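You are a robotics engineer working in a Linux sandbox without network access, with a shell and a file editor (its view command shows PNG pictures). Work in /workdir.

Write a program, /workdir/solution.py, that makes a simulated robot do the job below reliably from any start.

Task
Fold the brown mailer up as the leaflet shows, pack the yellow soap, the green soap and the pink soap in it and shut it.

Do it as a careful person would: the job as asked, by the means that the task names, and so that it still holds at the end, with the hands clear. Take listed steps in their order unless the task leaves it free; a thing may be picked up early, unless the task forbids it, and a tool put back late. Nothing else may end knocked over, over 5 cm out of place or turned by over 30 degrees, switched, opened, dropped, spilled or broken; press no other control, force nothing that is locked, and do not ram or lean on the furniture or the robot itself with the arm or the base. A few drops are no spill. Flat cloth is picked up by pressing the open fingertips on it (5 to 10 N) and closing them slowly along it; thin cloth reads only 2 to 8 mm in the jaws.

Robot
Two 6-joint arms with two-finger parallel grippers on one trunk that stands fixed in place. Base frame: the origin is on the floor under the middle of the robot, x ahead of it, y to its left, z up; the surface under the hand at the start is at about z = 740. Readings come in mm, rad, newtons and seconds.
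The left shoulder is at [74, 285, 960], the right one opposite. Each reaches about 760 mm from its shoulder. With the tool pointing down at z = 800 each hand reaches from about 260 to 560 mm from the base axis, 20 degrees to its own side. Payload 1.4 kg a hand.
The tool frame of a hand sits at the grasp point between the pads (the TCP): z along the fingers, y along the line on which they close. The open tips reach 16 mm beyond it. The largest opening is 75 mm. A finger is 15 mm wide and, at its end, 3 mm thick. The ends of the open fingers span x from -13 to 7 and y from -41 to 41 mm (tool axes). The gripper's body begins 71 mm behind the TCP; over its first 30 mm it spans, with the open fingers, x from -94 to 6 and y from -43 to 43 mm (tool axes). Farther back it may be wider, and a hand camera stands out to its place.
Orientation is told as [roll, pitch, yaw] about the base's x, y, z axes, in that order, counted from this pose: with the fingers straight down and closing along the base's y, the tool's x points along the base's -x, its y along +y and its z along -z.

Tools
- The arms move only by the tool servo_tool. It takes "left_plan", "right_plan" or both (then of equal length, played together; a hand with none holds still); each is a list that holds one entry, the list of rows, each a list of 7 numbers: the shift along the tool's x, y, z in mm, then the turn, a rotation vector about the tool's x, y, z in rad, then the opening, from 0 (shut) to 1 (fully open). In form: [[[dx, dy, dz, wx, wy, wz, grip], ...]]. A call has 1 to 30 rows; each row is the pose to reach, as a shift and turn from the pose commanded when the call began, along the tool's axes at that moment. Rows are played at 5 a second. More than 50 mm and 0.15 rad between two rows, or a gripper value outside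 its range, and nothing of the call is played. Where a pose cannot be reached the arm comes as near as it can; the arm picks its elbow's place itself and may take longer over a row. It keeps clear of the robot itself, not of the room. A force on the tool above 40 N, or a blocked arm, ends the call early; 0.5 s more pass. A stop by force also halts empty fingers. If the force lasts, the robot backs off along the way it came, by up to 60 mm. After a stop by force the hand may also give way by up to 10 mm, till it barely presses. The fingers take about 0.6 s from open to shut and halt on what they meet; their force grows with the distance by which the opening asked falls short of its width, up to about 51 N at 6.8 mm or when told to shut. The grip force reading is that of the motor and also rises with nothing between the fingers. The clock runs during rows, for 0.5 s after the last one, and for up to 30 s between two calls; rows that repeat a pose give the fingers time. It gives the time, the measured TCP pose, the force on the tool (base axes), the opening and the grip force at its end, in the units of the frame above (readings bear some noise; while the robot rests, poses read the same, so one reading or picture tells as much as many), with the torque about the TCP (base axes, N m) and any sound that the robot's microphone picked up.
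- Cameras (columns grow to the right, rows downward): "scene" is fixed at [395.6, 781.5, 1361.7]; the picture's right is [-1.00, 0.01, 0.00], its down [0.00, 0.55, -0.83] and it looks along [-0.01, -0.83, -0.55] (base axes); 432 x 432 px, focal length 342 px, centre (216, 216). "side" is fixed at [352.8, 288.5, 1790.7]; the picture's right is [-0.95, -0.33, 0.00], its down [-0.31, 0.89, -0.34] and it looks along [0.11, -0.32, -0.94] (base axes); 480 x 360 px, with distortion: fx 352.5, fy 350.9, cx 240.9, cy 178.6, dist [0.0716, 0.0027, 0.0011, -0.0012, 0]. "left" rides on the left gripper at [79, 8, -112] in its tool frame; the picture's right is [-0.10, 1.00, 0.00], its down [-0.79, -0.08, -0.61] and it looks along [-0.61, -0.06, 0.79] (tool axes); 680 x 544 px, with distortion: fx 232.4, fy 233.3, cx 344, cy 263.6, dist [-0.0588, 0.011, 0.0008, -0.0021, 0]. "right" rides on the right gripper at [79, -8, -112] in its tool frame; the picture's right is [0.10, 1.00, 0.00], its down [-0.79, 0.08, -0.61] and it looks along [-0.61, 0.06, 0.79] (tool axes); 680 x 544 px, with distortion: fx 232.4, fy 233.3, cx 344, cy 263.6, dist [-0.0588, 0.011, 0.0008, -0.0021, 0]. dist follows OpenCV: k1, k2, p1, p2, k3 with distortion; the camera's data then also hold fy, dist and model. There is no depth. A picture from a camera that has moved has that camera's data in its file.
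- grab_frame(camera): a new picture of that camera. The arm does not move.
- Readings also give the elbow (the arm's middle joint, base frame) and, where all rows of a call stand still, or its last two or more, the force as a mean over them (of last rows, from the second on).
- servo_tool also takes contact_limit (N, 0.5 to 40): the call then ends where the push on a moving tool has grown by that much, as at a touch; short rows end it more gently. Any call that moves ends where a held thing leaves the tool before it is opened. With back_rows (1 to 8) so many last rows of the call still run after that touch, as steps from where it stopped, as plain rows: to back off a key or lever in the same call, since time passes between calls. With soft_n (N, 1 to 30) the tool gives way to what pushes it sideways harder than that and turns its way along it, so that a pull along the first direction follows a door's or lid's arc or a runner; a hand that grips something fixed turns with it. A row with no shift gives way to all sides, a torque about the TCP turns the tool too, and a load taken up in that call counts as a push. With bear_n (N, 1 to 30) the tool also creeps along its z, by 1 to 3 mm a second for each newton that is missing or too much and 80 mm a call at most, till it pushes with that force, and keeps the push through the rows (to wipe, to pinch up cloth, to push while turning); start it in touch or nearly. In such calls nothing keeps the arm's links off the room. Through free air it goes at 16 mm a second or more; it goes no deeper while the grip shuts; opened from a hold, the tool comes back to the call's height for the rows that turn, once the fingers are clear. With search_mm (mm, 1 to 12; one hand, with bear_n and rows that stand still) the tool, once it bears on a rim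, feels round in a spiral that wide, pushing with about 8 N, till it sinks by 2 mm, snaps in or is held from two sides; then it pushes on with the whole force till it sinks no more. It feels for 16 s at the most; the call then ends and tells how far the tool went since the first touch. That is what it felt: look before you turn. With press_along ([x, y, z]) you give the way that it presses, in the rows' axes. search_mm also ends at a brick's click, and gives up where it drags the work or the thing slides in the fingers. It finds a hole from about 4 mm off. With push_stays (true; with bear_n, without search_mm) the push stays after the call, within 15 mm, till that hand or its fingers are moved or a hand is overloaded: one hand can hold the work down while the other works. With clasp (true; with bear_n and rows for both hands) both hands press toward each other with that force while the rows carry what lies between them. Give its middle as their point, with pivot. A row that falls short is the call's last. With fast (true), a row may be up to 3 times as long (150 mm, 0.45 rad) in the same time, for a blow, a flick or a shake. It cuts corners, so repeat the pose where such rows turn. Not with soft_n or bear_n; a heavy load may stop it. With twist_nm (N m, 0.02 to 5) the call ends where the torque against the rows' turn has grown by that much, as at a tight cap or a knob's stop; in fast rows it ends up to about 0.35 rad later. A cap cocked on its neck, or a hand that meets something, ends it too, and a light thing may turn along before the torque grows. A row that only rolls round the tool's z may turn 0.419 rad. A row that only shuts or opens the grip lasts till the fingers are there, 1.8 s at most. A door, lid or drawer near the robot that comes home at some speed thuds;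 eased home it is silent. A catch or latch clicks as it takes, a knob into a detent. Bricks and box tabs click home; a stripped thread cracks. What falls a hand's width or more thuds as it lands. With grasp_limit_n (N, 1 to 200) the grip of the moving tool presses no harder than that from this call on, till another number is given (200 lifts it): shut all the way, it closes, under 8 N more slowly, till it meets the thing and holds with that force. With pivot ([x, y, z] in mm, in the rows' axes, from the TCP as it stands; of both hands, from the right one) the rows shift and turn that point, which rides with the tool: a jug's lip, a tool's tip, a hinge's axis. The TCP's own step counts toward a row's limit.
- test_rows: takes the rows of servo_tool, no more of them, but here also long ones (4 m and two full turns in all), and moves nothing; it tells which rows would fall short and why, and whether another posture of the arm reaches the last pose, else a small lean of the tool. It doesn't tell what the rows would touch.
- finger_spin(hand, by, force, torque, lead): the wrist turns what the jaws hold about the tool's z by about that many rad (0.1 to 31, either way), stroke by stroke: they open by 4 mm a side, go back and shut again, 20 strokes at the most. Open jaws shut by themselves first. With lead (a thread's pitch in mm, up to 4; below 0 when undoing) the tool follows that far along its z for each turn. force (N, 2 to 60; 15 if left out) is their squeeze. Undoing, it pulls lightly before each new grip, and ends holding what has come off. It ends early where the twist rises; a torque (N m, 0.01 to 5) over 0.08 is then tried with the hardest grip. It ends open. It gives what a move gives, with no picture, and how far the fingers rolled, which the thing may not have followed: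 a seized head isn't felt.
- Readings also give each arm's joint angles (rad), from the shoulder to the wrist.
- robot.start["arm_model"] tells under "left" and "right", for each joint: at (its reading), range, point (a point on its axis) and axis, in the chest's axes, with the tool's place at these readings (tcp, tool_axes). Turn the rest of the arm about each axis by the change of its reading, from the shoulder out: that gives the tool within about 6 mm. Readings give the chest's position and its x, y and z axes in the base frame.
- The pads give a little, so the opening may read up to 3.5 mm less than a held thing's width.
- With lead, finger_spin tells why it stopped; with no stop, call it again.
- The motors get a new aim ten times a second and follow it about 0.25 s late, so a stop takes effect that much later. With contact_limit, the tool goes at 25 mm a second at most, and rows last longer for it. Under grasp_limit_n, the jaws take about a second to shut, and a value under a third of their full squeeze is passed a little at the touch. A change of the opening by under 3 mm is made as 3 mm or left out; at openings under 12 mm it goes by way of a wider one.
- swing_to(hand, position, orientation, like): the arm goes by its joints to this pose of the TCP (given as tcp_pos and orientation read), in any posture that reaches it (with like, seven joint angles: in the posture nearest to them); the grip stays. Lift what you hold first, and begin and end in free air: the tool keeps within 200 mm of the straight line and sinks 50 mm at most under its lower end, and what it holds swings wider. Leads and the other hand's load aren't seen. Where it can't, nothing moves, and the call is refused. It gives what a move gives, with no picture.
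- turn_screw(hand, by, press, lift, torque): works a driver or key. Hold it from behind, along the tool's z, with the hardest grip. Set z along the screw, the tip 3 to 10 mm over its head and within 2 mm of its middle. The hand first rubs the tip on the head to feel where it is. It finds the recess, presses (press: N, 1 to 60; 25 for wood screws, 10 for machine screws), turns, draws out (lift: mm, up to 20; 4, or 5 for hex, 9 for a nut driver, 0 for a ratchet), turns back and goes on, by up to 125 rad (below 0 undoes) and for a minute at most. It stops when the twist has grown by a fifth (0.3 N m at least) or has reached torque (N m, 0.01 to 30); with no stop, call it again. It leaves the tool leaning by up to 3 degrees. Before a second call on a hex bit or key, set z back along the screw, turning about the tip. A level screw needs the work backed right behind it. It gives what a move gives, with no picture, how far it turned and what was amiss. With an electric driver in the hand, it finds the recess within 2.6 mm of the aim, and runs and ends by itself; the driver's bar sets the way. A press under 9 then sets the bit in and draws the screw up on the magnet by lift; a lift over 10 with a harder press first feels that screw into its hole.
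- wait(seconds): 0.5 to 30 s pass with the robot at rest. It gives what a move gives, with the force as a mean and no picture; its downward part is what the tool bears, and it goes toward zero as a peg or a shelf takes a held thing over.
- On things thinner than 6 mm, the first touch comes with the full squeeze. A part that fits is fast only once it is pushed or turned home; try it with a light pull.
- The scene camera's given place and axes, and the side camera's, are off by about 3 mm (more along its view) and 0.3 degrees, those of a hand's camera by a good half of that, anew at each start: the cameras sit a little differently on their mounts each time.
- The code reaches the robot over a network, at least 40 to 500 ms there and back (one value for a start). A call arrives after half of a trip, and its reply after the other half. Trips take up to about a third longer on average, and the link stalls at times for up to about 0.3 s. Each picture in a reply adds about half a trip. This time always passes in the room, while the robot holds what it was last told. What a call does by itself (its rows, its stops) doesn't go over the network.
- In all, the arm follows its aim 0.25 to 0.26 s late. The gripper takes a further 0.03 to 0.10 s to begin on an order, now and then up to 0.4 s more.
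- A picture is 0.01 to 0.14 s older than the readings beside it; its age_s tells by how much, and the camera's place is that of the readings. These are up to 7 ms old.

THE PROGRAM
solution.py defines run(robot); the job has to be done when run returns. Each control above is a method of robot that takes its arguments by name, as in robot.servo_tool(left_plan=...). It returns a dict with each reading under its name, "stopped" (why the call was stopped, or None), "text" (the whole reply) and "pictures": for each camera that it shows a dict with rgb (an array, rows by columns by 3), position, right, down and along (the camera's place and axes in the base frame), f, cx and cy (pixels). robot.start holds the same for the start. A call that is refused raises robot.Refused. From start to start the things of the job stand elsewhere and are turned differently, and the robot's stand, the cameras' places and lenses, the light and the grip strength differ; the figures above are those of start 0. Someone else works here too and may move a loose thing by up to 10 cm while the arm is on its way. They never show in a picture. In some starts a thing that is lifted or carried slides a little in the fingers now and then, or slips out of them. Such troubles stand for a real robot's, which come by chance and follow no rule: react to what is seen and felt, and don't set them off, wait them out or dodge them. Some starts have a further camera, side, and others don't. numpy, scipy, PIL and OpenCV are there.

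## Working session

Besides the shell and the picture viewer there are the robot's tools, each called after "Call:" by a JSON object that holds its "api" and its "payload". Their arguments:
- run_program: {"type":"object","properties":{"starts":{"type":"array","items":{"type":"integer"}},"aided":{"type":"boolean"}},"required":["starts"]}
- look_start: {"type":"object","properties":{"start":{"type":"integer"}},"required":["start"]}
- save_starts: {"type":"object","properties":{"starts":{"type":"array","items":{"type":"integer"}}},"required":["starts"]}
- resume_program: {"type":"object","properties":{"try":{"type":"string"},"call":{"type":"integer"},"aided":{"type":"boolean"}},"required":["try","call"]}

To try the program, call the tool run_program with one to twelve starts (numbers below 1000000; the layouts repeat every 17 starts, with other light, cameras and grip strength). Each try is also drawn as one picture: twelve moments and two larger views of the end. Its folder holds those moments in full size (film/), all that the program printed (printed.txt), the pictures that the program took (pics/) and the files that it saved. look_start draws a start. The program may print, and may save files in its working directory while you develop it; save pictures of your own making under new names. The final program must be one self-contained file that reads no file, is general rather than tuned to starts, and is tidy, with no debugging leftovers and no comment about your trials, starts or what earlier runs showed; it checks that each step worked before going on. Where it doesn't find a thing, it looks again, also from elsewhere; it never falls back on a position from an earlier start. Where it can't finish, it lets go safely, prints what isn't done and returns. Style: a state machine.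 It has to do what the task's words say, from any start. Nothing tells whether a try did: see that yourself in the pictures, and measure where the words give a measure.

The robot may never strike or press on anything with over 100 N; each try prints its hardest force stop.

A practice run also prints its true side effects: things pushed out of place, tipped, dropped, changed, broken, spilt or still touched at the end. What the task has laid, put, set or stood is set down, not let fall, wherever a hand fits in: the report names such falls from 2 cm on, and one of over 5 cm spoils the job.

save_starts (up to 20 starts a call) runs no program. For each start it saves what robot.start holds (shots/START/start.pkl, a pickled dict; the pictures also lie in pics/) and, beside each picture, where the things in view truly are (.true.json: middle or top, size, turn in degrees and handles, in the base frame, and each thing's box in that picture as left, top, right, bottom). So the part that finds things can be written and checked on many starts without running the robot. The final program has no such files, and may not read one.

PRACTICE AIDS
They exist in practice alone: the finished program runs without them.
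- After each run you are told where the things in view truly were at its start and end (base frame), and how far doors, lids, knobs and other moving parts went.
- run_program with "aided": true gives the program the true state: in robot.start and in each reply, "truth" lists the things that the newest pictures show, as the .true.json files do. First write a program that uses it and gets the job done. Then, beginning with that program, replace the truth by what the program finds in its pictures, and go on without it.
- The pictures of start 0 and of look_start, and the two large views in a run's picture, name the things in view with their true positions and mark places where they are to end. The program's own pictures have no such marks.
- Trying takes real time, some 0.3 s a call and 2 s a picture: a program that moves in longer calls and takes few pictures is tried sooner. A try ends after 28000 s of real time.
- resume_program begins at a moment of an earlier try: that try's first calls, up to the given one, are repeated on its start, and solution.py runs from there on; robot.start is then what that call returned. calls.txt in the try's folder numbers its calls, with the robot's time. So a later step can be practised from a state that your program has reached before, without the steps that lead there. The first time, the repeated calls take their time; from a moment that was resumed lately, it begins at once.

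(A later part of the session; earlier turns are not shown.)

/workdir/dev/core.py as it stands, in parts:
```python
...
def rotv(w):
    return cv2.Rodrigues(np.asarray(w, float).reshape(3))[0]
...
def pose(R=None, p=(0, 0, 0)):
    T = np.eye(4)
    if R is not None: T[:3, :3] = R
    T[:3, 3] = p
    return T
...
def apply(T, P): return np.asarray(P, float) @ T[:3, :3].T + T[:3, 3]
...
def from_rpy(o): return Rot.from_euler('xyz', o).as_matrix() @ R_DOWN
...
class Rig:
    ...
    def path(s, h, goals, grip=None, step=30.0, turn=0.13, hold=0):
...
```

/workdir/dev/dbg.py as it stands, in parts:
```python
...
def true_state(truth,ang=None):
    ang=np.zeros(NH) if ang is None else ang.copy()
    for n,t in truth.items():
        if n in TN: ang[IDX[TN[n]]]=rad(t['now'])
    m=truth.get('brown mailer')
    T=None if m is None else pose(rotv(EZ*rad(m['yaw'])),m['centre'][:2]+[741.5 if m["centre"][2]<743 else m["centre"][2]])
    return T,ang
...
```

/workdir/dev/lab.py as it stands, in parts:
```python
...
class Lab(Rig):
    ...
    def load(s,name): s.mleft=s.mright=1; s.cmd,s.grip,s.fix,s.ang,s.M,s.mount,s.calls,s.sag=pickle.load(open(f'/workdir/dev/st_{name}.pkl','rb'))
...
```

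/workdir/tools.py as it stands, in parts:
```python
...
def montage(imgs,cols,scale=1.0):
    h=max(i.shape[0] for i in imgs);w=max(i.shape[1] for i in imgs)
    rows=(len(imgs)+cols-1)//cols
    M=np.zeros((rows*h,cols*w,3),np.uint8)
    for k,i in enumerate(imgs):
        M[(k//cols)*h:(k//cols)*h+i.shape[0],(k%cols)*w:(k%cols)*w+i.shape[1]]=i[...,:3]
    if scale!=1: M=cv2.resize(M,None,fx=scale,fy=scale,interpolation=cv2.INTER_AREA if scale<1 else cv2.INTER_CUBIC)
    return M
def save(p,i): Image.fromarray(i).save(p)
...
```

View /workdir/tmp/m.png

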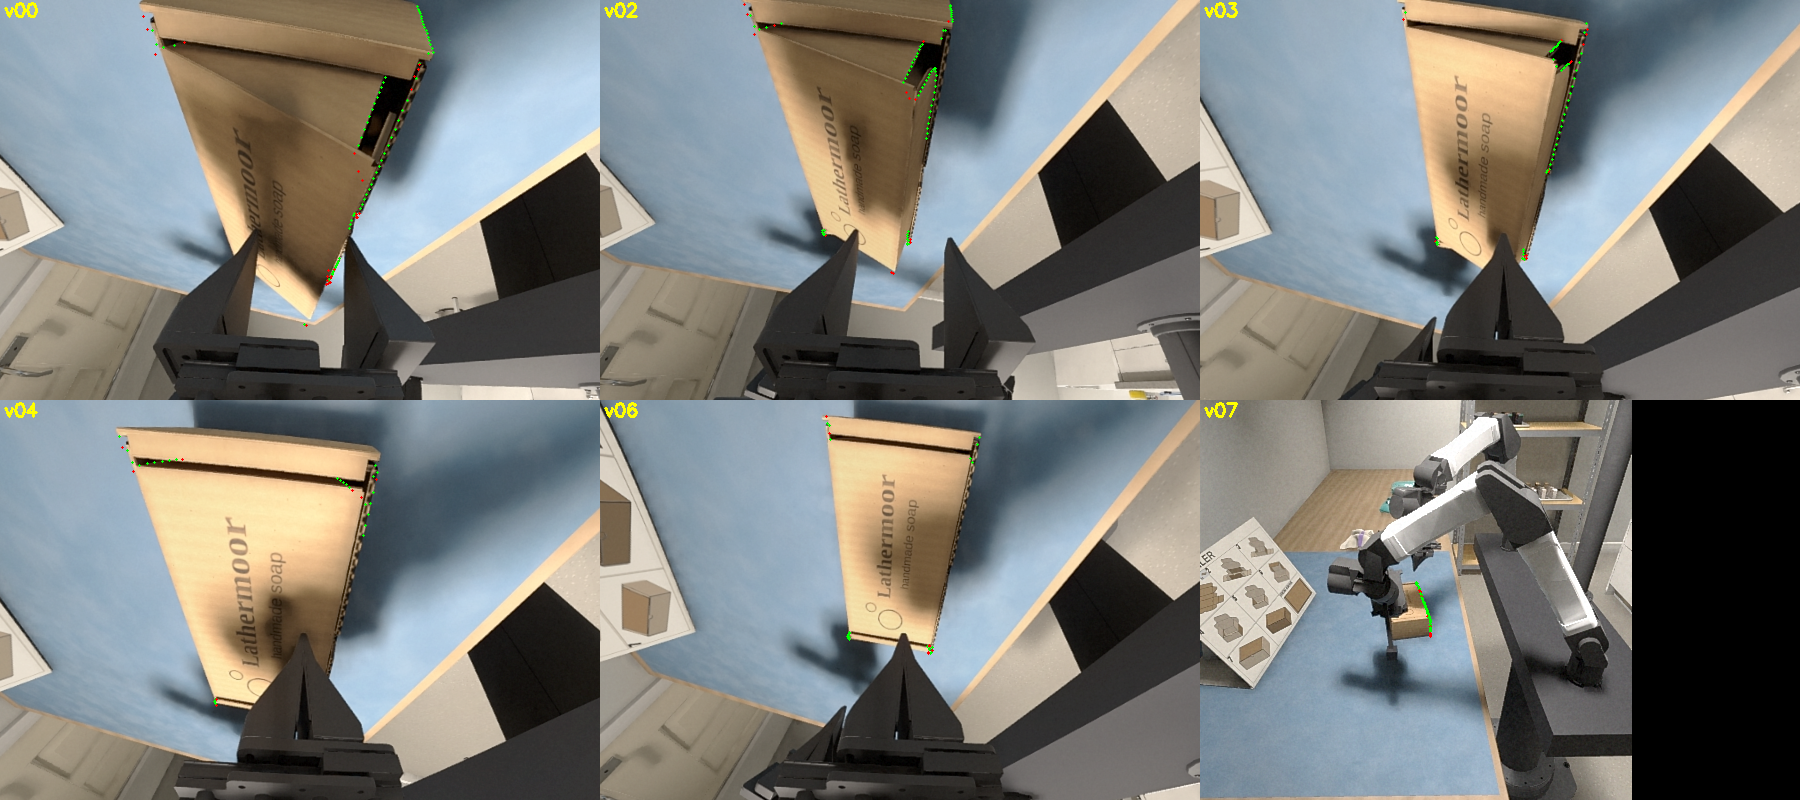

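```bash
cd /workdir; ls runs | wc -l; du -sh runs; for r in runs/0[3-6]*; do echo "$(basename $r | cut -c1-3): $(grep -h '^==\|^DUMP' $r/log.txt 2>/dev/null | awk '{printf "%s ", ($1=="DUMP"? "["$2"@"$4"]" : $2)}') d=$(ls $r/d*.pkl 2>/dev/null | wc -l)"; done
```

```text
77
1.8G	runs
030: bearR fearR [a@48]  d=21
031: bearR fearR [a@46]  d=20
032: back [b@62] [c@76]  d=12
033: drag [a@14] bear [b@28]  d=16
034: drag [a@11] bear [b@28]  d=16
035: drag [a@12] bearR bearL [b@46]  d=20
036: bearR bearL [b@46]  d=14
037: backwall [c@79]  d=14
038: frontwall [d@97] fearR [e@115]  d=13
039: frontwall  d=7
040: frontwall  d=7
041: [t@87]  d=9
042: frontwall  d=5
043: [t@89]  d=7
044: frontwall  d=5
045: frontwall  d=5
046: frontwall  d=5
047:  d=0
048:  d=4
049: [d@93]  d=5
050:  d=18
051: [e@102]  d=9
052: [d@120]  d=7
053:  d=0
054: [d@133]  d=11
055: fearR fearL [f@172]  d=12
056: holdback [g@180] rollR [h@200]  d=11
057: rollR [h@200]  d=8
058: rollR [h@204]  d=10
059: rollR [h@208]  d=12
060: [i@228]  d=7
061:  d=5
062: [j@215] rollL [k@243]  d=15
063: [l@252] tuckfold [m@271]  d=11
064: [l@252] tuckfold [m@271]  d=11
065: tuckfold [m@279]  d=10
066: yellow green pink [m@292] tuckturn [n@310]  d=15
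067: [o@316] wings [p@338]  d=13
068: shut  d=7
069: pick pick pick [q@298]  d=9
```

```bash
cd /workdir; f(){ echo "--- $1"; cut -c1-200 runs/$1_start0/log.txt | sed -E 's/hit[0-9.]+ d [0-9.]+ //; s/sag \[[^]]*\] //; s/ tilt=0//'; }; f 036; f 037; f 049; f 050; f 051; f 052; f 054
```

```text
--- 036
v00 near l [60.4 79.  17.1] F [-0.7 -0.6  1.4] w0 box(366,-5,742,-91)
v01 pinned l [58.4 77.9  0.6] F [-1.9 -2.7 14.1] w0 box(366,-5,742,-91)
== bearR t=18 call=17
v02 pry r [153.   76.1  21.7] F [ 0.1 -0.5  1.6] w30 box(366,-5,742,-91)
v03 pried r [148.6  75.6  14. ] F [0.1 0.  1.1] w30 box(366,-5,742,-91) bearR=14
v04 69 r [106.4  77.   30.3] F [ 1.3  0.  -3.6] w30 box(366,-5,742,-91) bearR=71
v05 over r [54.4 79.1 18.8] F [ 2.  -4.4  1.2] w30 box(366,-5,742,-91) bearR=156
v06 off r [69.9 77.6 65.9] F [ 0.5 -1.9 -1.4] w30 box(366,-5,742,-91) bearR=92
v07 near r [58.8 73.8 18.1] F [-0.1  0.1  2.5] w0 box(366,-5,742,-91) bearR=91
v08 pinned r [55.2 76.9  0. ] F [-0.6  2.8 15.1] w0 box(366,-5,742,-91) bearR=91
== bearL t=45 call=34
v09 pry l [148.5  72.3  16. ] F [ 0.2 -0.1  1.2] w30 box(366,-5,742,-91) bearR=91
v10 pried l [151.8  75.1  11.1] F [ 1.6  2.4 -0.2] w30 box(366,-5,742,-91) bearL=13 bearR=91
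v11 69 l [105.   79.9  32.7] F [-2.3 -2.1 -2.3] w30 box(366,-5,742,-91) bearL=76 bearR=91
v12 over l [52.5 82.5 19.9] F [-1.7 -3.2  2.1] w30 box(366,-5,742,-91) bearL=155 bearR=91
v13 off l [64.4 76.7 67.5] F [0.2 0.3 0. ] w30 box(366,-5,742,-91) bearL=92 bearR=91
DUMP b call 46
--- 037
== backwall t=66 call=46
v00 above r [88.5 83.8 60.8] F [ 2.9 -6.5 -0.2] w36 box(366,-5,742,-91) bearL=91 bearR=91
v01 above l [95.5 77.8 68.5] F [-2.9 -6.6 -0.3] w36 box(366,-5,742,-91) bearL=91 bearR=91
v02 gripped r [94.7 70.9 15.3] F [ 0.5 -3.4  2.1] w2 box(366,-5,742,-91) bearL=90 bearR=90
v03 gripped l [95.3 73.6 14.9] F [-1.9 -4.9  1.4] w2 box(366,-5,742,-91) bearL=90 bearR=90
v04 50 r [95.1 53.  24.5] F [-0.8 -5.7  8.6] w2 box(361,-6,742,-91) back=48 bearL=92 bearR=88
v05 50 l [94.9 55.8 26.1] F [0.3 1.1 3.4] w2 box(361,-6,742,-91) back=48 bearL=92 bearR=88
v07 regrip r [99.  46.8 30.2] F [ 1.7 -4.4  0.5] w24 box(361,-5,742,-92) back=48 bearL=92 bearR=88
v08 regrip l [96.7 46.3 30.3] F [-0.8 -3.9  0.4] w24 box(355,-6,742,-92) back=46 bearL=91 bearR=89
v09 carried r [95.9 44.  31.7] F [ 1.5 -5.1  1.5] w2 box(396,3,742,-92) tilt=1 back=44 bearL=91 bearR=88
v10 carried l [94.8 42.3 31.5] F [-1.  -4.2  2.1] w2 box(396,3,742,-92) tilt=1 back=44 bearL=91 bearR=88
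v11 97 r [96.2 24.3 15.6] F [ 1.4 -5.1 13. ] w2 box(387,5,742,-94) tilt=1 back=92 bearL=93 bearR=87 outerR=1
v12 97 l [94.1 23.  14.2] F [-1.1 -0.1  2.8] w2 box(387,5,742,-94) tilt=1 back=92 bearL=93 bearR=87 outerR=1
v14 free r [100.1  22.1  69.6] F [ 0.2  0.4 -1.8] w30 box(378,5,741,-95) back=47 bearL=89 bearR=90
v15 free l [98.3 22.2 71. ] F [-0.8  0.2 -2.4] w30 box(378,5,741,-95) back=47 bearL=89 fearR=1 bearR=90
DUMP c call 79
--- 049
v00 near r [ 40.6 -50.6  21.4] F [-0.1 -1.1  2. ] w74 box(378,5,741,-95) front=1 bearL=89 fearR=1 bearR=90
v01 down r [ 35.3 -47.1   1.5] F [ 0.9  1.1 15.2] w73 box(378,5,741,-95) front=1 bearL=89 fearR=1 bearR=90
v02 pinched r [ 35.1 -48.9   1.2] F [-0.6  1.5 20.2] w63 box(374,5,742,-95) front=1 bearL=89 fearR=1 bearR=90
v03 turned r [ 33.1 -42.   -7.4] F [ 3.7 -4.8  7.2] w37 box(375,6,741,-95) back=46 bearL=89 fearR=1 bearR=90
v04 off r [ 35.1 -54.6  55. ] F [-3.2  2.2 -1. ] w74 box(375,6,741,-95) back=45 bearL=89 fearR=1 bearR=90
DUMP d call 93
--- 050
v00 near r [ 33.9 -40.3  18.6] F [-0.1  0.9  2.4] w74 box(375,6,741,-95) back=45 bearL=89 fearR=1 bearR=90
v01 pinched (14, 6, 2, 0.1) r [ 34.9 -47.6   1.2] F [ 1.6 -0.9 15.4] w63 box(375,6,742,-95) bearL=89 fearR=1 bearR=90
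v02 turned r [ 34.6 -49.4  -0.3] F [ 2.5 -1.2 10.2] w54 box(378,6,741,-96) bearL=89 fearR=1 bearR=90
v03 near r [ 33.2 -46.1  12.9] F [ 0.6 -0.5  2. ] w75 box(378,6,741,-96) bearL=89 fearR=1 bearR=90
v04 pinched (14, 6, 4, 0.1) r [ 32.9 -45.6   0.9] F [-0.2 -0.4 15.9] w68 box(376,6,741,-96) bearL=89 fearR=1 bearR=90
v05 turned r [ 33.  -46.8   0.8] F [ 1.6 -1.8 13.6] w64 box(379,6,741,-97) back=44 bearL=89 fearR=1 bearR=90
v06 near r [ 35.8 -45.3  13.2] F [ 0.3 -0.4  1.7] w75 box(378,6,741,-97) bearL=89 fearR=1 bearR=90
v07 pinched (8, 4, 4, 0.1) r [ 34.5 -50.4   1.2] F [ 0.6 -1.1 12.8] w58 box(378,6,741,-97) bearL=89 fearR=1 bearR=90
v08 turned r [ 34.1 -42.3  -1. ] F [ 3.9 -0.8  2.7] w39 box(379,6,741,-98) back=44 bearL=89 fearR=1 bearR=90
v09 near r [ 33.3 -45.8  13.8] F [-0.3  0.1  1.8] w75 box(381,5,741,-98) bearL=89 fearR=1 bearR=90
v10 pinched (25, 9, 9, 0.1) r [ 35.1 -45.7   1.2] F [ 1.3  0.4 24.7] w67 box(378,5,741,-98) bearL=89 fearR=1 bearR=90
v11 turned r [ 35.  -47.8   0.7] F [ 1.6 -1.5 21.5] w62 box(379,5,741,-98) front=12 bearL=89 fearR=1 bearR=90
v12 near r [ 35.6 -44.6  10.6] F [ 0.7 -1.1  0.9] w74 box(379,5,741,-98) bearL=89 fearR=1 bearR=90
v13 pinched (25, 6, 3, 0.03) r [ 34.7 -46.3   1.1] F [ 0.9  2.1 22.3] w66 box(377,6,741,-98) bearL=89 fearR=1 bearR=90
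v14 turned r [ 34.7 -48.8   0.4] F [ 0.3 -1.8 20.5] w61 box(377,6,741,-98) front=11 bearL=89 fearR=1 bearR=90
v15 near r [ 34.9 -43.8  11.8] F [0.3 0.1 1.2] w75 box(377,6,741,-98) bearL=89 fearR=1 bearR=90
v16 pinched (25, 15, 15, 0.14) r [ 34.2 -49.7   1.2] F [-0.1  2.5 24.4] w59 box(376,6,742,-98) bearL=89 fearR=1 bearR=90
v17 turned r [ 33.9 -51.1   1. ] F [ 0.1 -2.8 23.5] w56 box(377,5,741,-99) front=11 bearL=89 fearR=1 bearR=90
--- 051
v00 near r [ 34.8 -41.   18.4] F [-0.1  0.9  2.4] w74 box(375,6,741,-95) back=45 bearL=89 fearR=1 bearR=90
  w 60.0
v01 turned r [ 29.6 -26.1 -15.5] F [-0.3  1.   3.5] w2 box(374,7,741,-97) front=8 back=44 bearL=89 fearR=1 bearR=90
v02 off r [ 35.5 -55.1  56. ] F [-3.5  2.5 -1.1] w75 box(380,7,742,-97) front=8 bearL=89 fearR=1 bearR=90
DUMP e call 102
v03 near r [158.7 -33.5  13.8] F [ 0.9 -0.4  1.5] w75 box(380,7,742,-97) bearL=89 fearR=1 bearR=90
  w 65.5
v04 turned r [161.7 -33.1   0.1] F [ 3.7 -0.4 13. ] w63 box(377,8,742,-96) bearL=89 fearR=1 bearR=90 topR=4 innerR=30
v05 off r [161.4 -33.   54.4] F [-0.7  3.2 -1.4] w75 box(378,12,742,-96) bearL=89 fearR=1 bearR=90 innerR=9
v06 near l [152.8 -45.2  21.9] F [-0.   0.4  0.8] w74 box(378,12,742,-96) bearL=89 fearR=1 bearR=90 innerR=9
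   > stopped in row 7 (left hand): the force on the tool passed its limit at 46 N (the readings are from after the stop); the commanded pose is now the measured one
   > stopped in row 2 (left hand): the force on the tool passed its limit at 45 N (the readings are from after the stop); the commanded pose is now the measured one
  w 65.0
v07 turned l [158.9 -45.3  -5.4] F [-2.9 -3.3  9. ] w35 box(379,13,742,-96) bearL=89 fearR=1 bearR=90 innerR=9
v08 off l [164.1 -33.2  56.4] F [ 0.4  4.6 -1.5] w75 box(380,9,742,-97) bearL=89 fearR=1 bearR=90 innerR=9
--- 052
v00 near l [31.6 22.4 18.4] F [-0.4  0.2  0.9] w0 box(380,7,742,-97) front=8 back=44 lid=-1 bearL=89 fearR=1 bearR=90
v01 pinned l [32.4 21.4  2.1] F [ 0.5  1.1 19.4] w0 box(380,7,741,-97) front=8 back=44 lid=-1 bearL=89 fearR=1 bearR=90
v02 near r [  52.4 -121.8   15.4] F [0.3 1.  0.7] w30 box(380,7,741,-97) front=8 back=44 lid=-1 bearL=89 fearR=1 bearR=90
v03 66 r [ 33.6 -71.   52.3] F [-1.8 -0.6 -3. ] w30 box(386,4,741,-94) front=9 back=44 lid=-1 bearL=89 fearR=1 bearR=90
v04 115 r [38.6 -9.5 55.6] F [ 2.3 -3.9  1.1] w30 box(386,4,741,-94) front=9 back=44 lid=-1 bearL=89 fearR=1 bearR=90
v05 over r [42.7  8.4 27.7] F [ 2.7 -2.5  1.5] w30 box(386,4,741,-94) front=9 back=44 lid=-1 bearL=89 fearR=1 bearR=90
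v06 off r [ 39.6 -58.5  89.7] F [ 1.  -0.1 -1.2] w30 box(386,4,741,-94) front=9 back=44 lid=-1 bearL=89 fearR=1 bearR=90
DUMP d call 120
--- 054
v00 near r [ 34.4 -42.1  19.4] F [0.4 0.6 2. ] w75 box(380,7,742,-97) front=8 back=44 bearL=89 fearR=1 bearR=90
  w 64.3
v01 turned r [ 34.7 -49.   -0.1] F [-2.7 -0.  18.4] w58 box(382,6,741,-99) front=47 back=44 bearL=89 fearR=1 bearR=90
v02 off r [ 38.6 -49.7  52.8] F [-3.1  1.9  0.3] w75 box(384,5,741,-99) front=23 bearL=89 fearR=1 bearR=90
v03 near l [30.8 22.7 19. ] F [ 0.4 -0.2  1.9] w0 box(384,5,741,-99) front=23 back=44 lid=-1 bearL=89 fearR=1 bearR=90
v04 pinned l [32.1 21.1  2.2] F [-0.4 -2.1 17. ] w0 box(384,5,741,-99) front=23 back=44 lid=-1 bearL=89 fearR=1 bearR=90
v05 near r [  26.1 -119.7   20.7] F [0.  0.6 1.9] w30 box(384,5,741,-99) front=23 back=44 lid=-1 bearL=89 fearR=1 bearR=90
v06 44 r [ 28.1 -93.8  20.8] F [-1.7 -6.1 -0.9] w30 box(384,5,741,-99) front=39 back=44 lid=-1 bearL=89 fearR=1 bearR=90
v07 68 r [ 45.8 -73.3  36.6] F [-1.6 -3.1 -5.2] w30 box(396,-1,741,-92) front=63 back=44 lid=-1 bearL=89 fearR=1 bearR=90
v08 115 r [ 45.5 -38.4  45.6] F [ 3.1 -5.7  2.5] w30 box(404,-4,741,-88) front=108 back=44 lid=-1 bearL=89 fearR=1 bearR=90
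v09 over r [ 45.7 -11.5  29.1] F [ 3.  -7.7 19. ] w30 box(404,-4,741,-88) front=145 back=44 lid=-1 fearL=-20 bearL=89 fearR=-20 bearR=90
v10 off r [ 45.8 -59.2  84.6] F [-0.4  0.3 -2.3] w30 box(404,-4,741,-88) front=87 back=44 lid=-1 fearL=-16 bearL=89 fearR=-16 bearR=90
DUMP d call 133
```

```bash
cd /workdir/dev; cat > t17.py <<'EOF'
from dbg import *
import sys
for run in sys.argv[1:]:
    R=pickle.load(open(f'/workdir/runs/{run}_start0/rec.pkl','rb')); print(run)
    for r in R[:int(12)]:
        h=r['moved'][0]; T=r['cmd'][h]; A=pose(from_rpy(r[h+'_orientation']),r[h+'_tcp_pos'])
        print(' ',h[0],'t',r['time_s'],'cmd',T[:3,3],'tilt',deg(np.arcsin(T[0,2])).round(),'got',A[:3,3],deg(np.arcsin(A[0,2])).round(),'w',r[h+'_gripper_width'],'gf',r[h+'_grip_force'],'F',np.array(r[h+'_wrist_force']),r['kw'])
EOF
python3 t17.py 051 054 | cut -c1-200; cd ..;  f(){ echo "--- $1"; cut -c1-200 runs/$1_start0/log.txt | sed -E 's/hit[0-9.]+ d [0-9.]+ //; s/sag \[[^]]*\] //; s/ tilt=0//; s/bearL.*//'; }; f 044; f 045; f 046
```

```text
051
  r t 119.9 cmd [293.5 -13.3 771. ] tilt 5.0 got [290.7 -16.5 773.3] 4.0 w 74.4 gf 0.0 F [0.9 0.  2.4] {'grasp_limit_n': 200}
  r t 122.3 cmd [269.   -5.5 744. ] tilt -2.0 got [285.3 -15.8 755.6] 2.0 w 73.7 gf 0.0 F [ 7.6  0.2 21.5] {}
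  r t 123.6 cmd [270.2  -5.6 744.1] tilt -2.0 got [281.7 -14.2 755.3] 1.0 w 60.0 gf 7.2 F [ 2.8  1.  23.3] {'grasp_limit_n': 9}
  r t 127.7 cmd [328.3  -7.4 749.2] tilt -30.0 got [320.1 -13.8 759. ] -32.0 w 2.2 gf 0.0 F [1.  0.2 3.5] {}
  r t 129.5 cmd [315.8  -8.8 761.6] tilt -32.0 got [297.4 -12.1 778.2] -37.0 w 73.9 gf 0.0 F [ 2.4  5.4 10.3] {'grasp_limit_n': 200}
  r t 131.3 cmd [288.  -11.4 816.5] tilt 1.0 got [282.7 -12.9 814.6] -1.0 w 74.6 gf 0.0 F [ 2.9  3.2 -1.1] {}
  r t 133.5 cmd [ 332.6 -102.4  847.7] tilt 1.0 got [ 333.9 -100.5  845.3] 1.0 w 74.6 gf 0.0 F [ 1.1  1.3 -1.4] {}
  r t 135.7 cmd [ 326.7 -179.7  766.8] tilt 1.0 got [ 321.8 -182.9  769.5] 0.0 w 74.6 gf 0.1 F [-0.5 -0.8  1.5] {'grasp_limit_n': 200}
  r t 138.0 cmd [ 329.2 -200.6  745.1] tilt 3.0 got [ 320.7 -186.   755.2] 0.0 w 73.9 gf 0.1 F [ 1.4  5.6 27.4] {}
  r t 138.8 cmd [ 329.3 -199.3  745.2] tilt 3.0 got [ 321.6 -188.3  754.9] -0.0 w 65.5 gf 6.3 F [-1.3  0.8 27.9] {'grasp_limit_n': 9}
  r t 140.5 cmd [ 337.4 -150.7  755.2] tilt -1.0 got [ 323.7 -168.9  770.8] -3.0 w 63.1 gf 14.0 F [-0.8 -3.6 13. ] {}
  r t 142.2 cmd [ 331.2 -156.4  760.3] tilt -2.0 got [ 322.9 -174.3  775. ] -4.0 w 74.2 gf 0.0 F [-0.7 -4.8 11.4] {'grasp_limit_n': 200}
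054
  r t 132.4 cmd [295.8 -10.9 771.5] tilt 5.0 got [293.8 -13.  774.8] 4.0 w 74.6 gf 0.0 F [ 0.5 -0.5  2. ] {'grasp_limit_n': 200}
  r t 134.9 cmd [275.   -3.8 744. ] tilt -2.0 got [289.4 -12.3 755.7] 2.0 w 73.9 gf 0.0 F [ 5.3 -0.2 22.2] {}
  r t 135.7 cmd [276.2  -4.  744.1] tilt -1.0 got [286.1 -12.4 755.1] 1.0 w 64.3 gf 2.1 F [ 4.2  0.6 22. ] {'grasp_limit_n': 6}
  r t 137.4 cmd [331.4  -7.8 750. ] tilt -32.0 got [311.  -14.2 773.3] -37.0 w 58.3 gf 6.9 F [ 0.4  2.7 18.4] {}
  r t 142.2 cmd [325.9 -11.3 758.9] tilt -33.0 got [306.1 -14.9 778.7] -39.0 w 74.2 gf 0.1 F [ 3.4  4.4 12.1] {'grasp_limit_n': 200}
  r t 144.0 cmd [296.8 -12.2 812.1] tilt 2.0 got [291.1 -15.4 811.1] -1.0 w 74.9 gf 0.0 F [2.4 2.8 0.3] {}
  r t 145.3 cmd [251.2 -68.5 839.6] tilt 1.0 got [251.3 -69.9 839.7] 1.0 w 74.9 gf 0.1 F [ 2.1  0.3 -0.3] {}
  l t 146.9 cmd [413.9  34.1 842.8] tilt 0.0 got [413.1  37.4 843.6] 1.0 w 0.0 gf 37.5 F [-4.6  1.9  0.8] {}
  l t 148.0 cmd [414.1  34.1 774.8] tilt 0.0 got [410.2  36.7 776.9] -0.0 w 0.0 gf 38.5 F [-0.3 -0.4  1.9] {}
  l t 150.6 cmd [411.5  56.8 741.6] tilt 2.0 got [408.7  37.6 757.1] 0.0 w 0.0 gf 38.0 F [-2.   0.7 17. ] {}
  r t 152.3 cmd [269.8   2.7 782.4] tilt 21.0 got [267.1  -1.3 784.4] 20.0 w 29.5 gf 0.0 F [ 0.6 -0.1  1.9] {}
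  r t 155.2 cmd [308.9  -4.8 790.5] tilt 23.0 got [295.7  -5.  783.7] 19.0 w 30.0 gf 2.7 F [-5.8  2.6 -0.9] {}
--- 044
== frontwall t=104 call=80
v00 near l [31.6 22.4 18.3] F [ 0.5 -0.1  1.2] w0 box(378,5,741,-95) front=1 back=47 lid=-1 
v01 pinned l [30.5 22.3  2. ] F [-0.8  1.2 20.8] w0 box(378,5,741,-95) front=1 back=47 lid=-1 
v02 pry r [  34.4 -126.2   25.1] F [0.1 0.9 1.6] w30 box(378,5,741,-95) front=1 back=47 lid=-1 
v03 up r [ 24.  -85.5  42.9] F [-0.6 -0.8 -2.7] w30 box(378,5,741,-95) back=47 lid=-1 
v04 pried r [  27.  -123.9   12.7] F [ 1.3 -0.2  2.2] w30 box(378,5,741,-95) back=47 lid=-1 
--- 045
== frontwall t=104 call=80
v00 near l [31.6 23.5 18.4] F [0.6 0.2 1.1] w0 box(378,5,741,-95) front=1 back=47 lid=-1 
v01 pinned l [30.8 21.3  2. ] F [-1.5  0.3 20.6] w0 box(378,5,741,-95) front=1 back=47 lid=-1 
v02 pry r [  34.4 -126.5   25.4] F [ 0.2 -0.4  1.2] w30 box(378,5,741,-95) front=1 back=47 lid=-1 
down [  28. -121.   -4.] [  27.3 -121.2   -2.5] [ 3.1 -2.3 10.8]
in [  28. -105.   -4.] [  28.3 -119.5   -2.8] [-1.4 -5.3 16.3]
lift [  28. -104.    5.] [  27.  -111.6   -0.8] [-0.2 -2.2 -1.7]
v03 up r [ 23.7 -88.6  40.9] F [ 0.1 -1.1 -2.3] w30 box(378,5,741,-95) back=47 lid=-1 
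v04 pried r [  28.4 -123.3   11.8] F [0.1 0.4 2.1] w30 box(378,5,741,-95) back=47 lid=-1 
--- 046
== frontwall t=104 call=80
v00 near l [32.8 24.  18.6] F [0.4 0.1 1.3] w0 box(378,5,741,-95) front=1 back=47 lid=-1 
v01 pinned l [32.8 21.   2. ] F [-0.3  0.9 22.9] w0 box(378,5,741,-95) front=1 back=47 lid=-1 
v02 pry r [  35.1 -126.9   25. ] F [0.3 0.8 1.6] w30 box(378,5,741,-95) front=1 back=47 lid=-1 
down [  28. -120.   -4.] [  26.3 -118.9   -2.5] [ 1.1 -1.5 10. ]
in [ 28. -95.   1.] [  27.4 -110.7   -1.8] [ 3.7 -8.4  6.3]
lift [ 28. -95.   6.] [  26.9 -110.3   -0.7] [-1.  -5.3 -2.1]
more [ 26.5 -93.4  29. ] [ 20.9 -92.   22.7] [-0.3 -0.4 -3.3]
v03 up r [ 23.2 -80.3  41.9] F [ 0.  -0.2 -2.9] w30 box(379,5,741,-94) back=46 lid=-1 
v04 pried r [  26.9 -123.4   12. ] F [ 0.7 -0.6  2.1] w30 box(379,5,741,-94) back=46 lid=-1 
```

```bash
cd /workdir; f(){ echo "--- $1"; cut -c1-230 runs/$1_start0/log.txt | sed -E 's/hit[0-9.]+ d [0-9.]+ //; s/sag \[[^]]*\] //; s/ tilt=0//'; }; f 055; f 056; f 059; f 062; f 063 | head -8
```

```text
--- 055
v00 above l [ 80.8 -60.3  76.4] F [-0.7 -0.3  0.9] w40 box(404,-4,741,-88) front=87 fearL=-16 bearL=89 fearR=-16 bearR=90
v01 held l [ 71.9 -51.6  35.2] F [ 0.4 -3.1  7.9] w2 box(415,-2,742,-88) front=89 back=43 fearL=-16 bearL=89 fearR=-16
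== fearR t=180 call=141
v02 above r [125.3 -92.8  72.1] F [-0.7  0.9  1.6] w0 box(415,-2,742,-88) front=89 back=43 fearL=-16 bearL=89 fearR=-16
v03 85 r [102.7 -26.5  38.1] F [ 4.  -5.2  0.8] w0 box(416,-1,742,-87) front=89 fearL=-16 bearL=89 fearR=87 bearR=90
v04 over r [ 66.4 -37.9  34.9] F [-0.8  5.4 -2.4] w0 box(416,-1,742,-88) front=89 back=43 fearL=-16 bearL=89 fearR=165 bearR=90
v05 off r [106.3 -23.9  77.7] F [-1.1  0.5 -0.9] w0 box(416,-1,741,-88) front=89 fearL=-16 bearL=89 fearR=96 bearR=90
v06 above r [ 98.3 -60.6  85.6] F [-0.5 -0.8  0.8] w40 box(416,-1,742,-88) front=87 fearL=-16 bearL=89 fearR=96 bearR=90
v07 held r [ 70.3 -51.8  34.5] F [-1.5 -3.2  7. ] w2 box(422,1,742,-87) front=90 back=42 fearL=-16 fearR=96 bearR=90
== fearL t=208 call=160
v08 above l [122.7 -86.   73.9] F [-0.2 -0.7  1.4] w0 box(422,1,742,-87) front=90 back=42 fearL=-16 fearR=96 bearR=90
v09 85 l [105.3 -20.1  35.6] F [-4.1 -4.4  1.7] w0 box(423,1,742,-87) front=90 back=42 fearL=84 bearL=89 fearR=96 bearR=90
v10 over l [ 64.5 -34.6  32.2] F [ 1.6  5.2 -1.5] w0 box(422,1,742,-87) front=90 back=42 fearL=163 bearL=89 fearR=96 bearR=90
v11 off l [102.7 -27.7  79.4] F [ 0.3  0.1 -2.8] w0 box(422,1,741,-87) front=90 fearL=96 bearL=89 fearR=96 bearR=90
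DUMP f call 172
--- 056
== holdback t=229 call=173
v00 above l [102.   69.2  77.4] F [-2.7 -4.1 -1.2] w34 box(422,1,742,-87) back=43 lid=-1 fearL=96 bearL=89 fearR=96
v01 gripped l [95.8 64.3 35.5] F [0.7 1.2 1.6] w2 box(422,1,742,-87) back=43 lid=-1 fearL=96 bearL=89 fearR=96
v02 held l [93.1 32.  32.8] F [-1.  -0.5  3. ] w2 box(405,0,742,-93) front=87 back=93 lid=-1 fearL=96 bearL=96
DUMP g call 180
== rollR t=237 call=180
v03 beside r [243.1  -3.3  35.8] F [-0.1  0.1  0.8] w0 box(405,0,742,-93) front=87 back=93 lid=-1 fearL=96 bearL=96
v06 down l [93.2 33.4 33.6] F [-2.4 -1.9  2.9] w2 box(402,5,742,-89) back=90 lid=-1 fearL=96 bearL=94 outerL=1 bearR=90 outerR=1
v07 under r [201.1   8.2  26.3] F [ 1.6  3.  -2.5] w0 box(402,5,742,-88) back=90 lid=-1 fearL=96 bearL=94 outerL=1 bearR=90 outerR=1
v08 60 r [131.7  -3.2 101.3] F [ 0.4  0.9 -2.5] w0 box(401,5,742,-88) back=90 fearL=96 bearL=94 outerL=1 fearR=96 bearR=90 outerR=1
v09 flat r [49.1 -3.  68.7] F [1.  0.4 1.6] w0 box(401,5,742,-88) front=87 back=90 lid=-1 fearL=96 bearL=94 outerL=1 fearR=96 bearR=90 outerR=1
v10 open r [79.1 -5.2 57.4] F [-2.6  3.1 -1.6] w58 box(401,5,742,-88) front=87 back=90 lid=-1 fearL=96 bearL=94 outerL=1 fearR=96 bearR=90 outerR=1
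v11 down r [89.6 -0.2 11.8] F [-0.7 -0.4  2.1] w22 box(401,5,742,-88) front=87 back=90 fearL=96 bearL=94 outerL=1 fearR=96 bearR=90 outerR=1
v12 squeezed r [93.2 -0.5 11.5] F [-2.4 -0.4  6.8] w2 box(401,5,742,-88) front=87 back=90 fearL=96 bearL=94 outerL=1 fearR=92 bearR=92 outerR=1
DUMP h call 200
--- 059
== rollR t=237 call=180
v00 back l [92.8 37.5 35.9] F [-2.5 -2.7  2.3] w2 box(408,2,743,-93) tilt=1 front=87 back=84 lid=-2 fearL=96 bearL=95
v01 beside r [242.5  -3.3  39.1] F [0.5 0.1 1.2] w0 box(408,2,743,-93) tilt=1 front=87 back=84 lid=-2 fearL=96 bearL=95 outerR=1
v04 down l [94.6 37.5 35.7] F [-5.5 -1.1  4.1] w2 box(417,0,742,-88) back=84 lid=-2 fearL=95 bearL=91 outerL=1 outerR=14 topR=10 innerR=9
v05 under r [202.1 -32.3  12.6] F [ 3.1  1.9 -1.5] w0 box(417,0,742,-88) back=84 lid=-2 fearL=95 bearL=91 outerL=1 outerR=14 topR=10 innerR=9
v06 60 r [166.2  -0.4  84.7] F [ 0.7 -0.  -2.7] w60 box(414,-1,741,-89) back=83 fearL=95 bearL=92 outerL=1 fearR=96 outerR=65 topR=7 innerR=6
v07 80 r [114.8  -8.2  89.5] F [ 3.8 -2.6  1.6] w66 box(414,-1,741,-89) fearL=95 bearL=92 outerL=1 fearR=96 bearR=92 outerR=91 topR=14 innerR=11
v08 flat r [82.6 -8.1 63.9] F [ 1.8 -0.2  3.5] w62 box(414,-1,741,-89) back=83 fearL=95 bearL=92 outerL=1 fearR=96 bearR=92 outerR=91 topR=64 innerR=12
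v09 back l [95.3 34.4 32.5] F [-1.3  0.9  5.1] w2 box(414,-1,741,-89) back=90 fearL=95 bearL=92 outerL=1 fearR=96 bearR=93 outerR=90 topR=64 innerR=12
v10 half r [76.3 -5.4 41. ] F [ 2.8 -4.1  3.9] w46 box(414,-1,741,-89) front=87 fearL=95 bearL=93 outerL=1 fearR=96 bearR=92 outerR=90 topR=98 innerR=22
v11 down r [84.5 -4.1 19.3] F [ 3.2 -1.8  3.7] w30 box(414,-1,741,-89) front=87 back=90 fearL=95 bearL=93 outerL=1 fearR=94 bearR=92 outerR=90 topR=99 innerR=57
v12 nearly r [93.5 -4.5 18.2] F [ 1.4 -1.7 12.7] w14 box(414,0,741,-89) back=90 fearL=95 bearL=93 outerL=1 fearR=92 bearR=91 outerR=90 topR=71 innerR=102
v13 squeezed r [97.4 -7.9 15.2] F [ 3.6 -8.3  9.6] w8 box(414,0,742,-88) back=91 fearL=95 bearL=92 outerL=1 fearR=90 bearR=90 outerR=90 topR=69 innerR=111
DUMP h call 208
--- 062
   > heard: click
v00 clicked r [97.2 -6.5  7.4] F [ 2.  -4.3 14.5] w9 box(414,0,741,-88) front=88 back=91 fearL=95 bearL=92 outerL=1 fearR=90 outerR=90 topR=81 innerR=99
v01 holds r [97.4 -6.4  7.5] F [-0.3 -2.1  1.2] w8 box(414,0,742,-88) front=88 back=91 fearL=95 bearL=92 outerL=1 fearR=90 outerR=90 topR=81 innerR=99
v02 let go l [ 86.3 -17.1  70.1] F [ 1.9  2.2 -1.6] w34 box(414,0,742,-88) front=88 back=90 fearL=95 bearL=91 outerL=1 fearR=90 outerR=90 topR=81 innerR=99
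DUMP j call 215
== rollL t=274 call=216
v03 beside l [254.4 -15.9  42.5] F [-0.8 -0.4  1. ] w0 box(414,0,742,-88) front=88 back=90 lid=-2 outerL=1 fearR=90 bearR=90 outerR=90 topR=81 innerR=99
v06 down r [97.7 -5.5  5.2] F [ 2.4 -1.9  2.5] w8 box(411,5,747,-87) tilt=3 front=88 back=90 bearL=91 outerL=15 topL=8 innerL=8 fearR=90 outerR=90 topR=81 innerR=99
v07 under l [198.8   0.7   4.5] F [-1.2 -0.8  1.2] w0 box(411,5,746,-87) tilt=3 front=88 back=90 fearL=95 bearL=91 outerL=15 topL=9 innerL=8 fearR=90 outerR=90 topR=81 innerR=99
v08 60 l [166.4  -2.4  84.6] F [-1.8 -0.2 -2.7] w60 box(410,4,745,-87) tilt=2 front=88 fearL=95 outerL=68 topL=6 innerL=5 fearR=90 bearR=90 outerR=90 topR=81 innerR=99
v09 80 l [115.   -5.9  92.6] F [-4.  -2.5  0.9] w67 box(410,3,744,-87) tilt=1 fearL=95 bearL=91 outerL=90 topL=17 innerL=13 fearR=90 bearR=90 outerR=90 topR=81 innerR=99
v10 flat l [84.3 -5.8 64.3] F [-2.3 -0.6  3.3] w60 box(410,1,742,-87) tilt=1 front=88 fearL=95 bearL=91 outerL=90 topL=66 innerL=12 fearR=89 bearR=89 outerR=90 topR=81 innerR=100
v11 half l [77.1 -2.3 37.6] F [-3.6 -1.7  4.5] w46 box(411,-2,742,-87) tilt=1 front=88 fearL=95 bearL=91 outerL=90 topL=99 innerL=22 fearR=90 bearR=90 outerR=90 topR=81 innerR=99
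v12 down l [85.6 -4.8 23.7] F [-3.7 -0.8  2.7] w31 box(411,-3,742,-87) front=88 back=89 fearL=94 bearL=91 wingL=-1 outerL=90 topL=99 innerL=55 fearR=90 outerR=90 topR=81 innerR=99
   > stopped in row 2 (left hand): the force on the tool changed by as much as was asked; the commanded pose now lies on the row's line, as far along as the tool got
v13 nearly l [93.1 -3.2 24.7] F [-3.6 -1.2  2.4] w15 box(411,-4,741,-87) front=88 back=89 fearL=93 bearL=91 wingL=-1 outerL=90 topL=72 innerL=99 fearR=90 outerR=90 topR=81 innerR=99
v14 squeezed l [95.3 -2.6 19.8] F [-1.6 -1.9 11.2] w13 box(411,-4,741,-87) front=88 back=89 fearL=90 bearL=89 wingL=-1 outerL=90 topL=71 innerL=104 fearR=90 outerR=90 topR=81 innerR=99
v15 clicked l [94.2 -1.6 10.3] F [-1.4 -1.5 10.6] w13 box(411,-4,741,-87) front=88 back=89 fearL=90 bearL=90 wingL=-1 outerL=90 topL=70 innerL=106 fearR=90 outerR=90 topR=81 innerR=99
v16 holds l [96.1 -2.4 10.6] F [3.7 4.4 0.5] w8 box(411,-4,742,-87) front=88 back=88 fearL=90 bearL=90 wingL=-1 outerL=90 topL=69 innerL=111 fearR=90 outerR=90 topR=81 innerR=99
DUMP k call 243
--- 063
v00 clicked l [96.5 -4.3  9.9] F [-3.7 -1.2 11.8] w9 box(410,-4,742,-87) front=88 back=88 fearL=90 bearL=90 wingL=-1 outerL=90 topL=71 innerL=109 fearR=90 outerR=90 topR=81 innerR=99
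v01 off l [173.8   0.1 126.2] F [-1.5 -3.4 -0.6] w26 box(411,-3,742,-87) front=88 back=88 wingL=-1 outerL=90 topL=76 fearR=90 bearR=90 outerR=90 topR=81 innerR=99
v02 off r [156.3   0.7 147.5] F [-0.1 -4.5 -0.1] w26 box(414,-5,741,-84) fearL=90 bearL=90 wingL=-1 outerL=90 topL=76 innerL=103 bearR=89 outerR=90 topR=81 innerR=98
DUMP l call 252
== tuckfold t=311 call=252
v04 beside l [127.   51.3 139.1] F [ 0.4 -0.5  1.3] w36 box(414,-5,741,-84) lid=-1 bearL=90 wingL=-1 outerL=90 topL=76 innerL=103 outerR=90 topR=81 innerR=98
v05 lid held l [ 68.8  52.5 117.5] F [-0.7 -2.   1.2] w2 box(411,-4,742,-85) back=88 fearL=90 bearL=90 wingL=-1 outerL=90 topL=76 innerL=103 topR=81
```

```bash
cd /workdir; cat tools.py; cd dev; cat > t18.py <<'EOF'
import sys; sys.path.insert(0,'/workdir')
from tools import *
from dbg import *
import json
img=[]
for k in range(17):
    T={}
    for f in glob.glob(f'/workdir/shots/{k}/pics/*.true.json'):
        d=json.load(open(f)); d=d if isinstance(d,list) else d.get('things',d.get('truth'))
        for t in d: T[t['name']]=t
    m=T['brown mailer']; M=pose(rotv(EZ*rad(m['yaw'])),m['centre'])
    im=np.full((300,400,3),255,np.uint8); px=lambda P:np.c_[200-P[:,1]/3,290-P[:,0]/3].astype(np.int32)
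    for p in POLY: cv2.fillPoly(im,[px(apply(M,p))],(220,180,130))
    for p in POLY: cv2.polylines(im,[px(apply(pose(rotv(EZ*rad(-90)),(370,0,0)),p))],True,(90,90,90))
    others=[]
    for n,t in T.items():
        if n.startswith('brown'): continue
        c=t.get('centre',t.get('top')); sz=t.get('size',[20,20,20]); S=pose(rotv(EZ*rad(t.get('yaw',0))),c)
        col={'y':(220,200,0),'g':(0,160,0),'p':(240,100,160)}[n[0]] if 'soap' in n else (0,0,255)
        cv2.polylines(im,[px(apply(S,np.array([(-1,-1,0),(1,-1,0),(1,1,0),(-1,1,0)])*np.array(sz)/2))],True,col,2)
        if 'soap' not in n: others.append(n)
    cv2.putText(im,str(k),(4,16),0,.6,(0,0,0),2); img.append(im)
    print(k,[round(v) for v in (*m['centre'][:2],m['yaw'])],[[round(v) for v in (*T[n+' soap']['centre'][:2],T[n+' soap']['yaw'])] for n in ('yellow','green','pink')],others)
save('/workdir/tmp/m.png',montage(img,5))
EOF
python3 t18.py
```

```text
import json,glob,pickle,numpy as np,cv2
from PIL import Image
def montage(imgs,cols,scale=1.0):
    h=max(i.shape[0] for i in imgs);w=max(i.shape[1] for i in imgs)
    rows=(len(imgs)+cols-1)//cols
    M=np.zeros((rows*h,cols*w,3),np.uint8)
    for k,i in enumerate(imgs):
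        M[(k//cols)*h:(k//cols)*h+i.shape[0],(k%cols)*w:(k%cols)*w+i.shape[1]]=i[...,:3]
    if scale!=1: M=cv2.resize(M,None,fx=scale,fy=scale,interpolation=cv2.INTER_AREA if scale<1 else cv2.INTER_CUBIC)
    return M
def save(p,i): Image.fromarray(i).save(p)
def load(p): return np.array(Image.open(p).convert('RGB'))
def start(s): return pickle.load(open(f'/workdir/shots/{s}/start.pkl','rb'))
def truth(s):
    T={}
    for f in glob.glob(f'/workdir/shots/{s}/pics/*.true.json'):
        for t in json.load(open(f))['things']: T[t['name']]=t
    return T
0 [371, -9, -105] [[337, 270, -115], [333, -352, -125], [510, -338, -106]] []
1 [419, 148, -117] [[396, 376, -61], [367, -260, -99], [479, -274, -76]] []
2 [351, 33, -31] [[360, 331, -57], [288, -320, -102], [408, -302, -82]] []
3 [288, -18, -116] [[309, 285, -110], [285, -373, -63], [374, -386, -96]] []
4 [277, -58, -83] [[287, 269, -57], [298, -376, -102], [384, -331, -85]] []
5 [263, -22, -121] [[278, 307, -88], [280, -385, -86], [427, -366, -97]] []
6 [323, 9, -113] [[280, 376, -111], [330, -333, -97], [418, -302, -96]] []
7 [463, 63, -137] [[442, 397, -126], [432, -247, -78], [572, -284, -69]] []
8 [333, 6, -102] [[281, 279, -118], [352, -381, -89], [444, -380, -90]] []
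9 [350, 106, -87] [[371, 388, -77], [365, -268, -56], [486, -237, -101]] []
10 [354, 63, -87] [[370, 353, -60], [343, -305, -105], [484, -317, -124]] []
11 [416, 53, -83] [[408, 406, -82], [389, -246, -68], [575, -272, -53]] []
12 [425, 59, -103] [[376, 366, -65], [355, -225, -97], [457, -294, -70]] []
13 [349, -48, -104] [[343, 339, -55], [291, -331, -73], [447, -318, -84]] []
14 [309, 85, -119] [[285, 348, -89], [315, -334, -58], [459, -285, -89]] []
15 [445, 104, -92] [[416, 378, -80], [445, -236, -109], [555, -274, -88]] []
16 [359, -43, -123] [[337, 229, -89], [363, -437, -65], [514, -383, -60]] []
```

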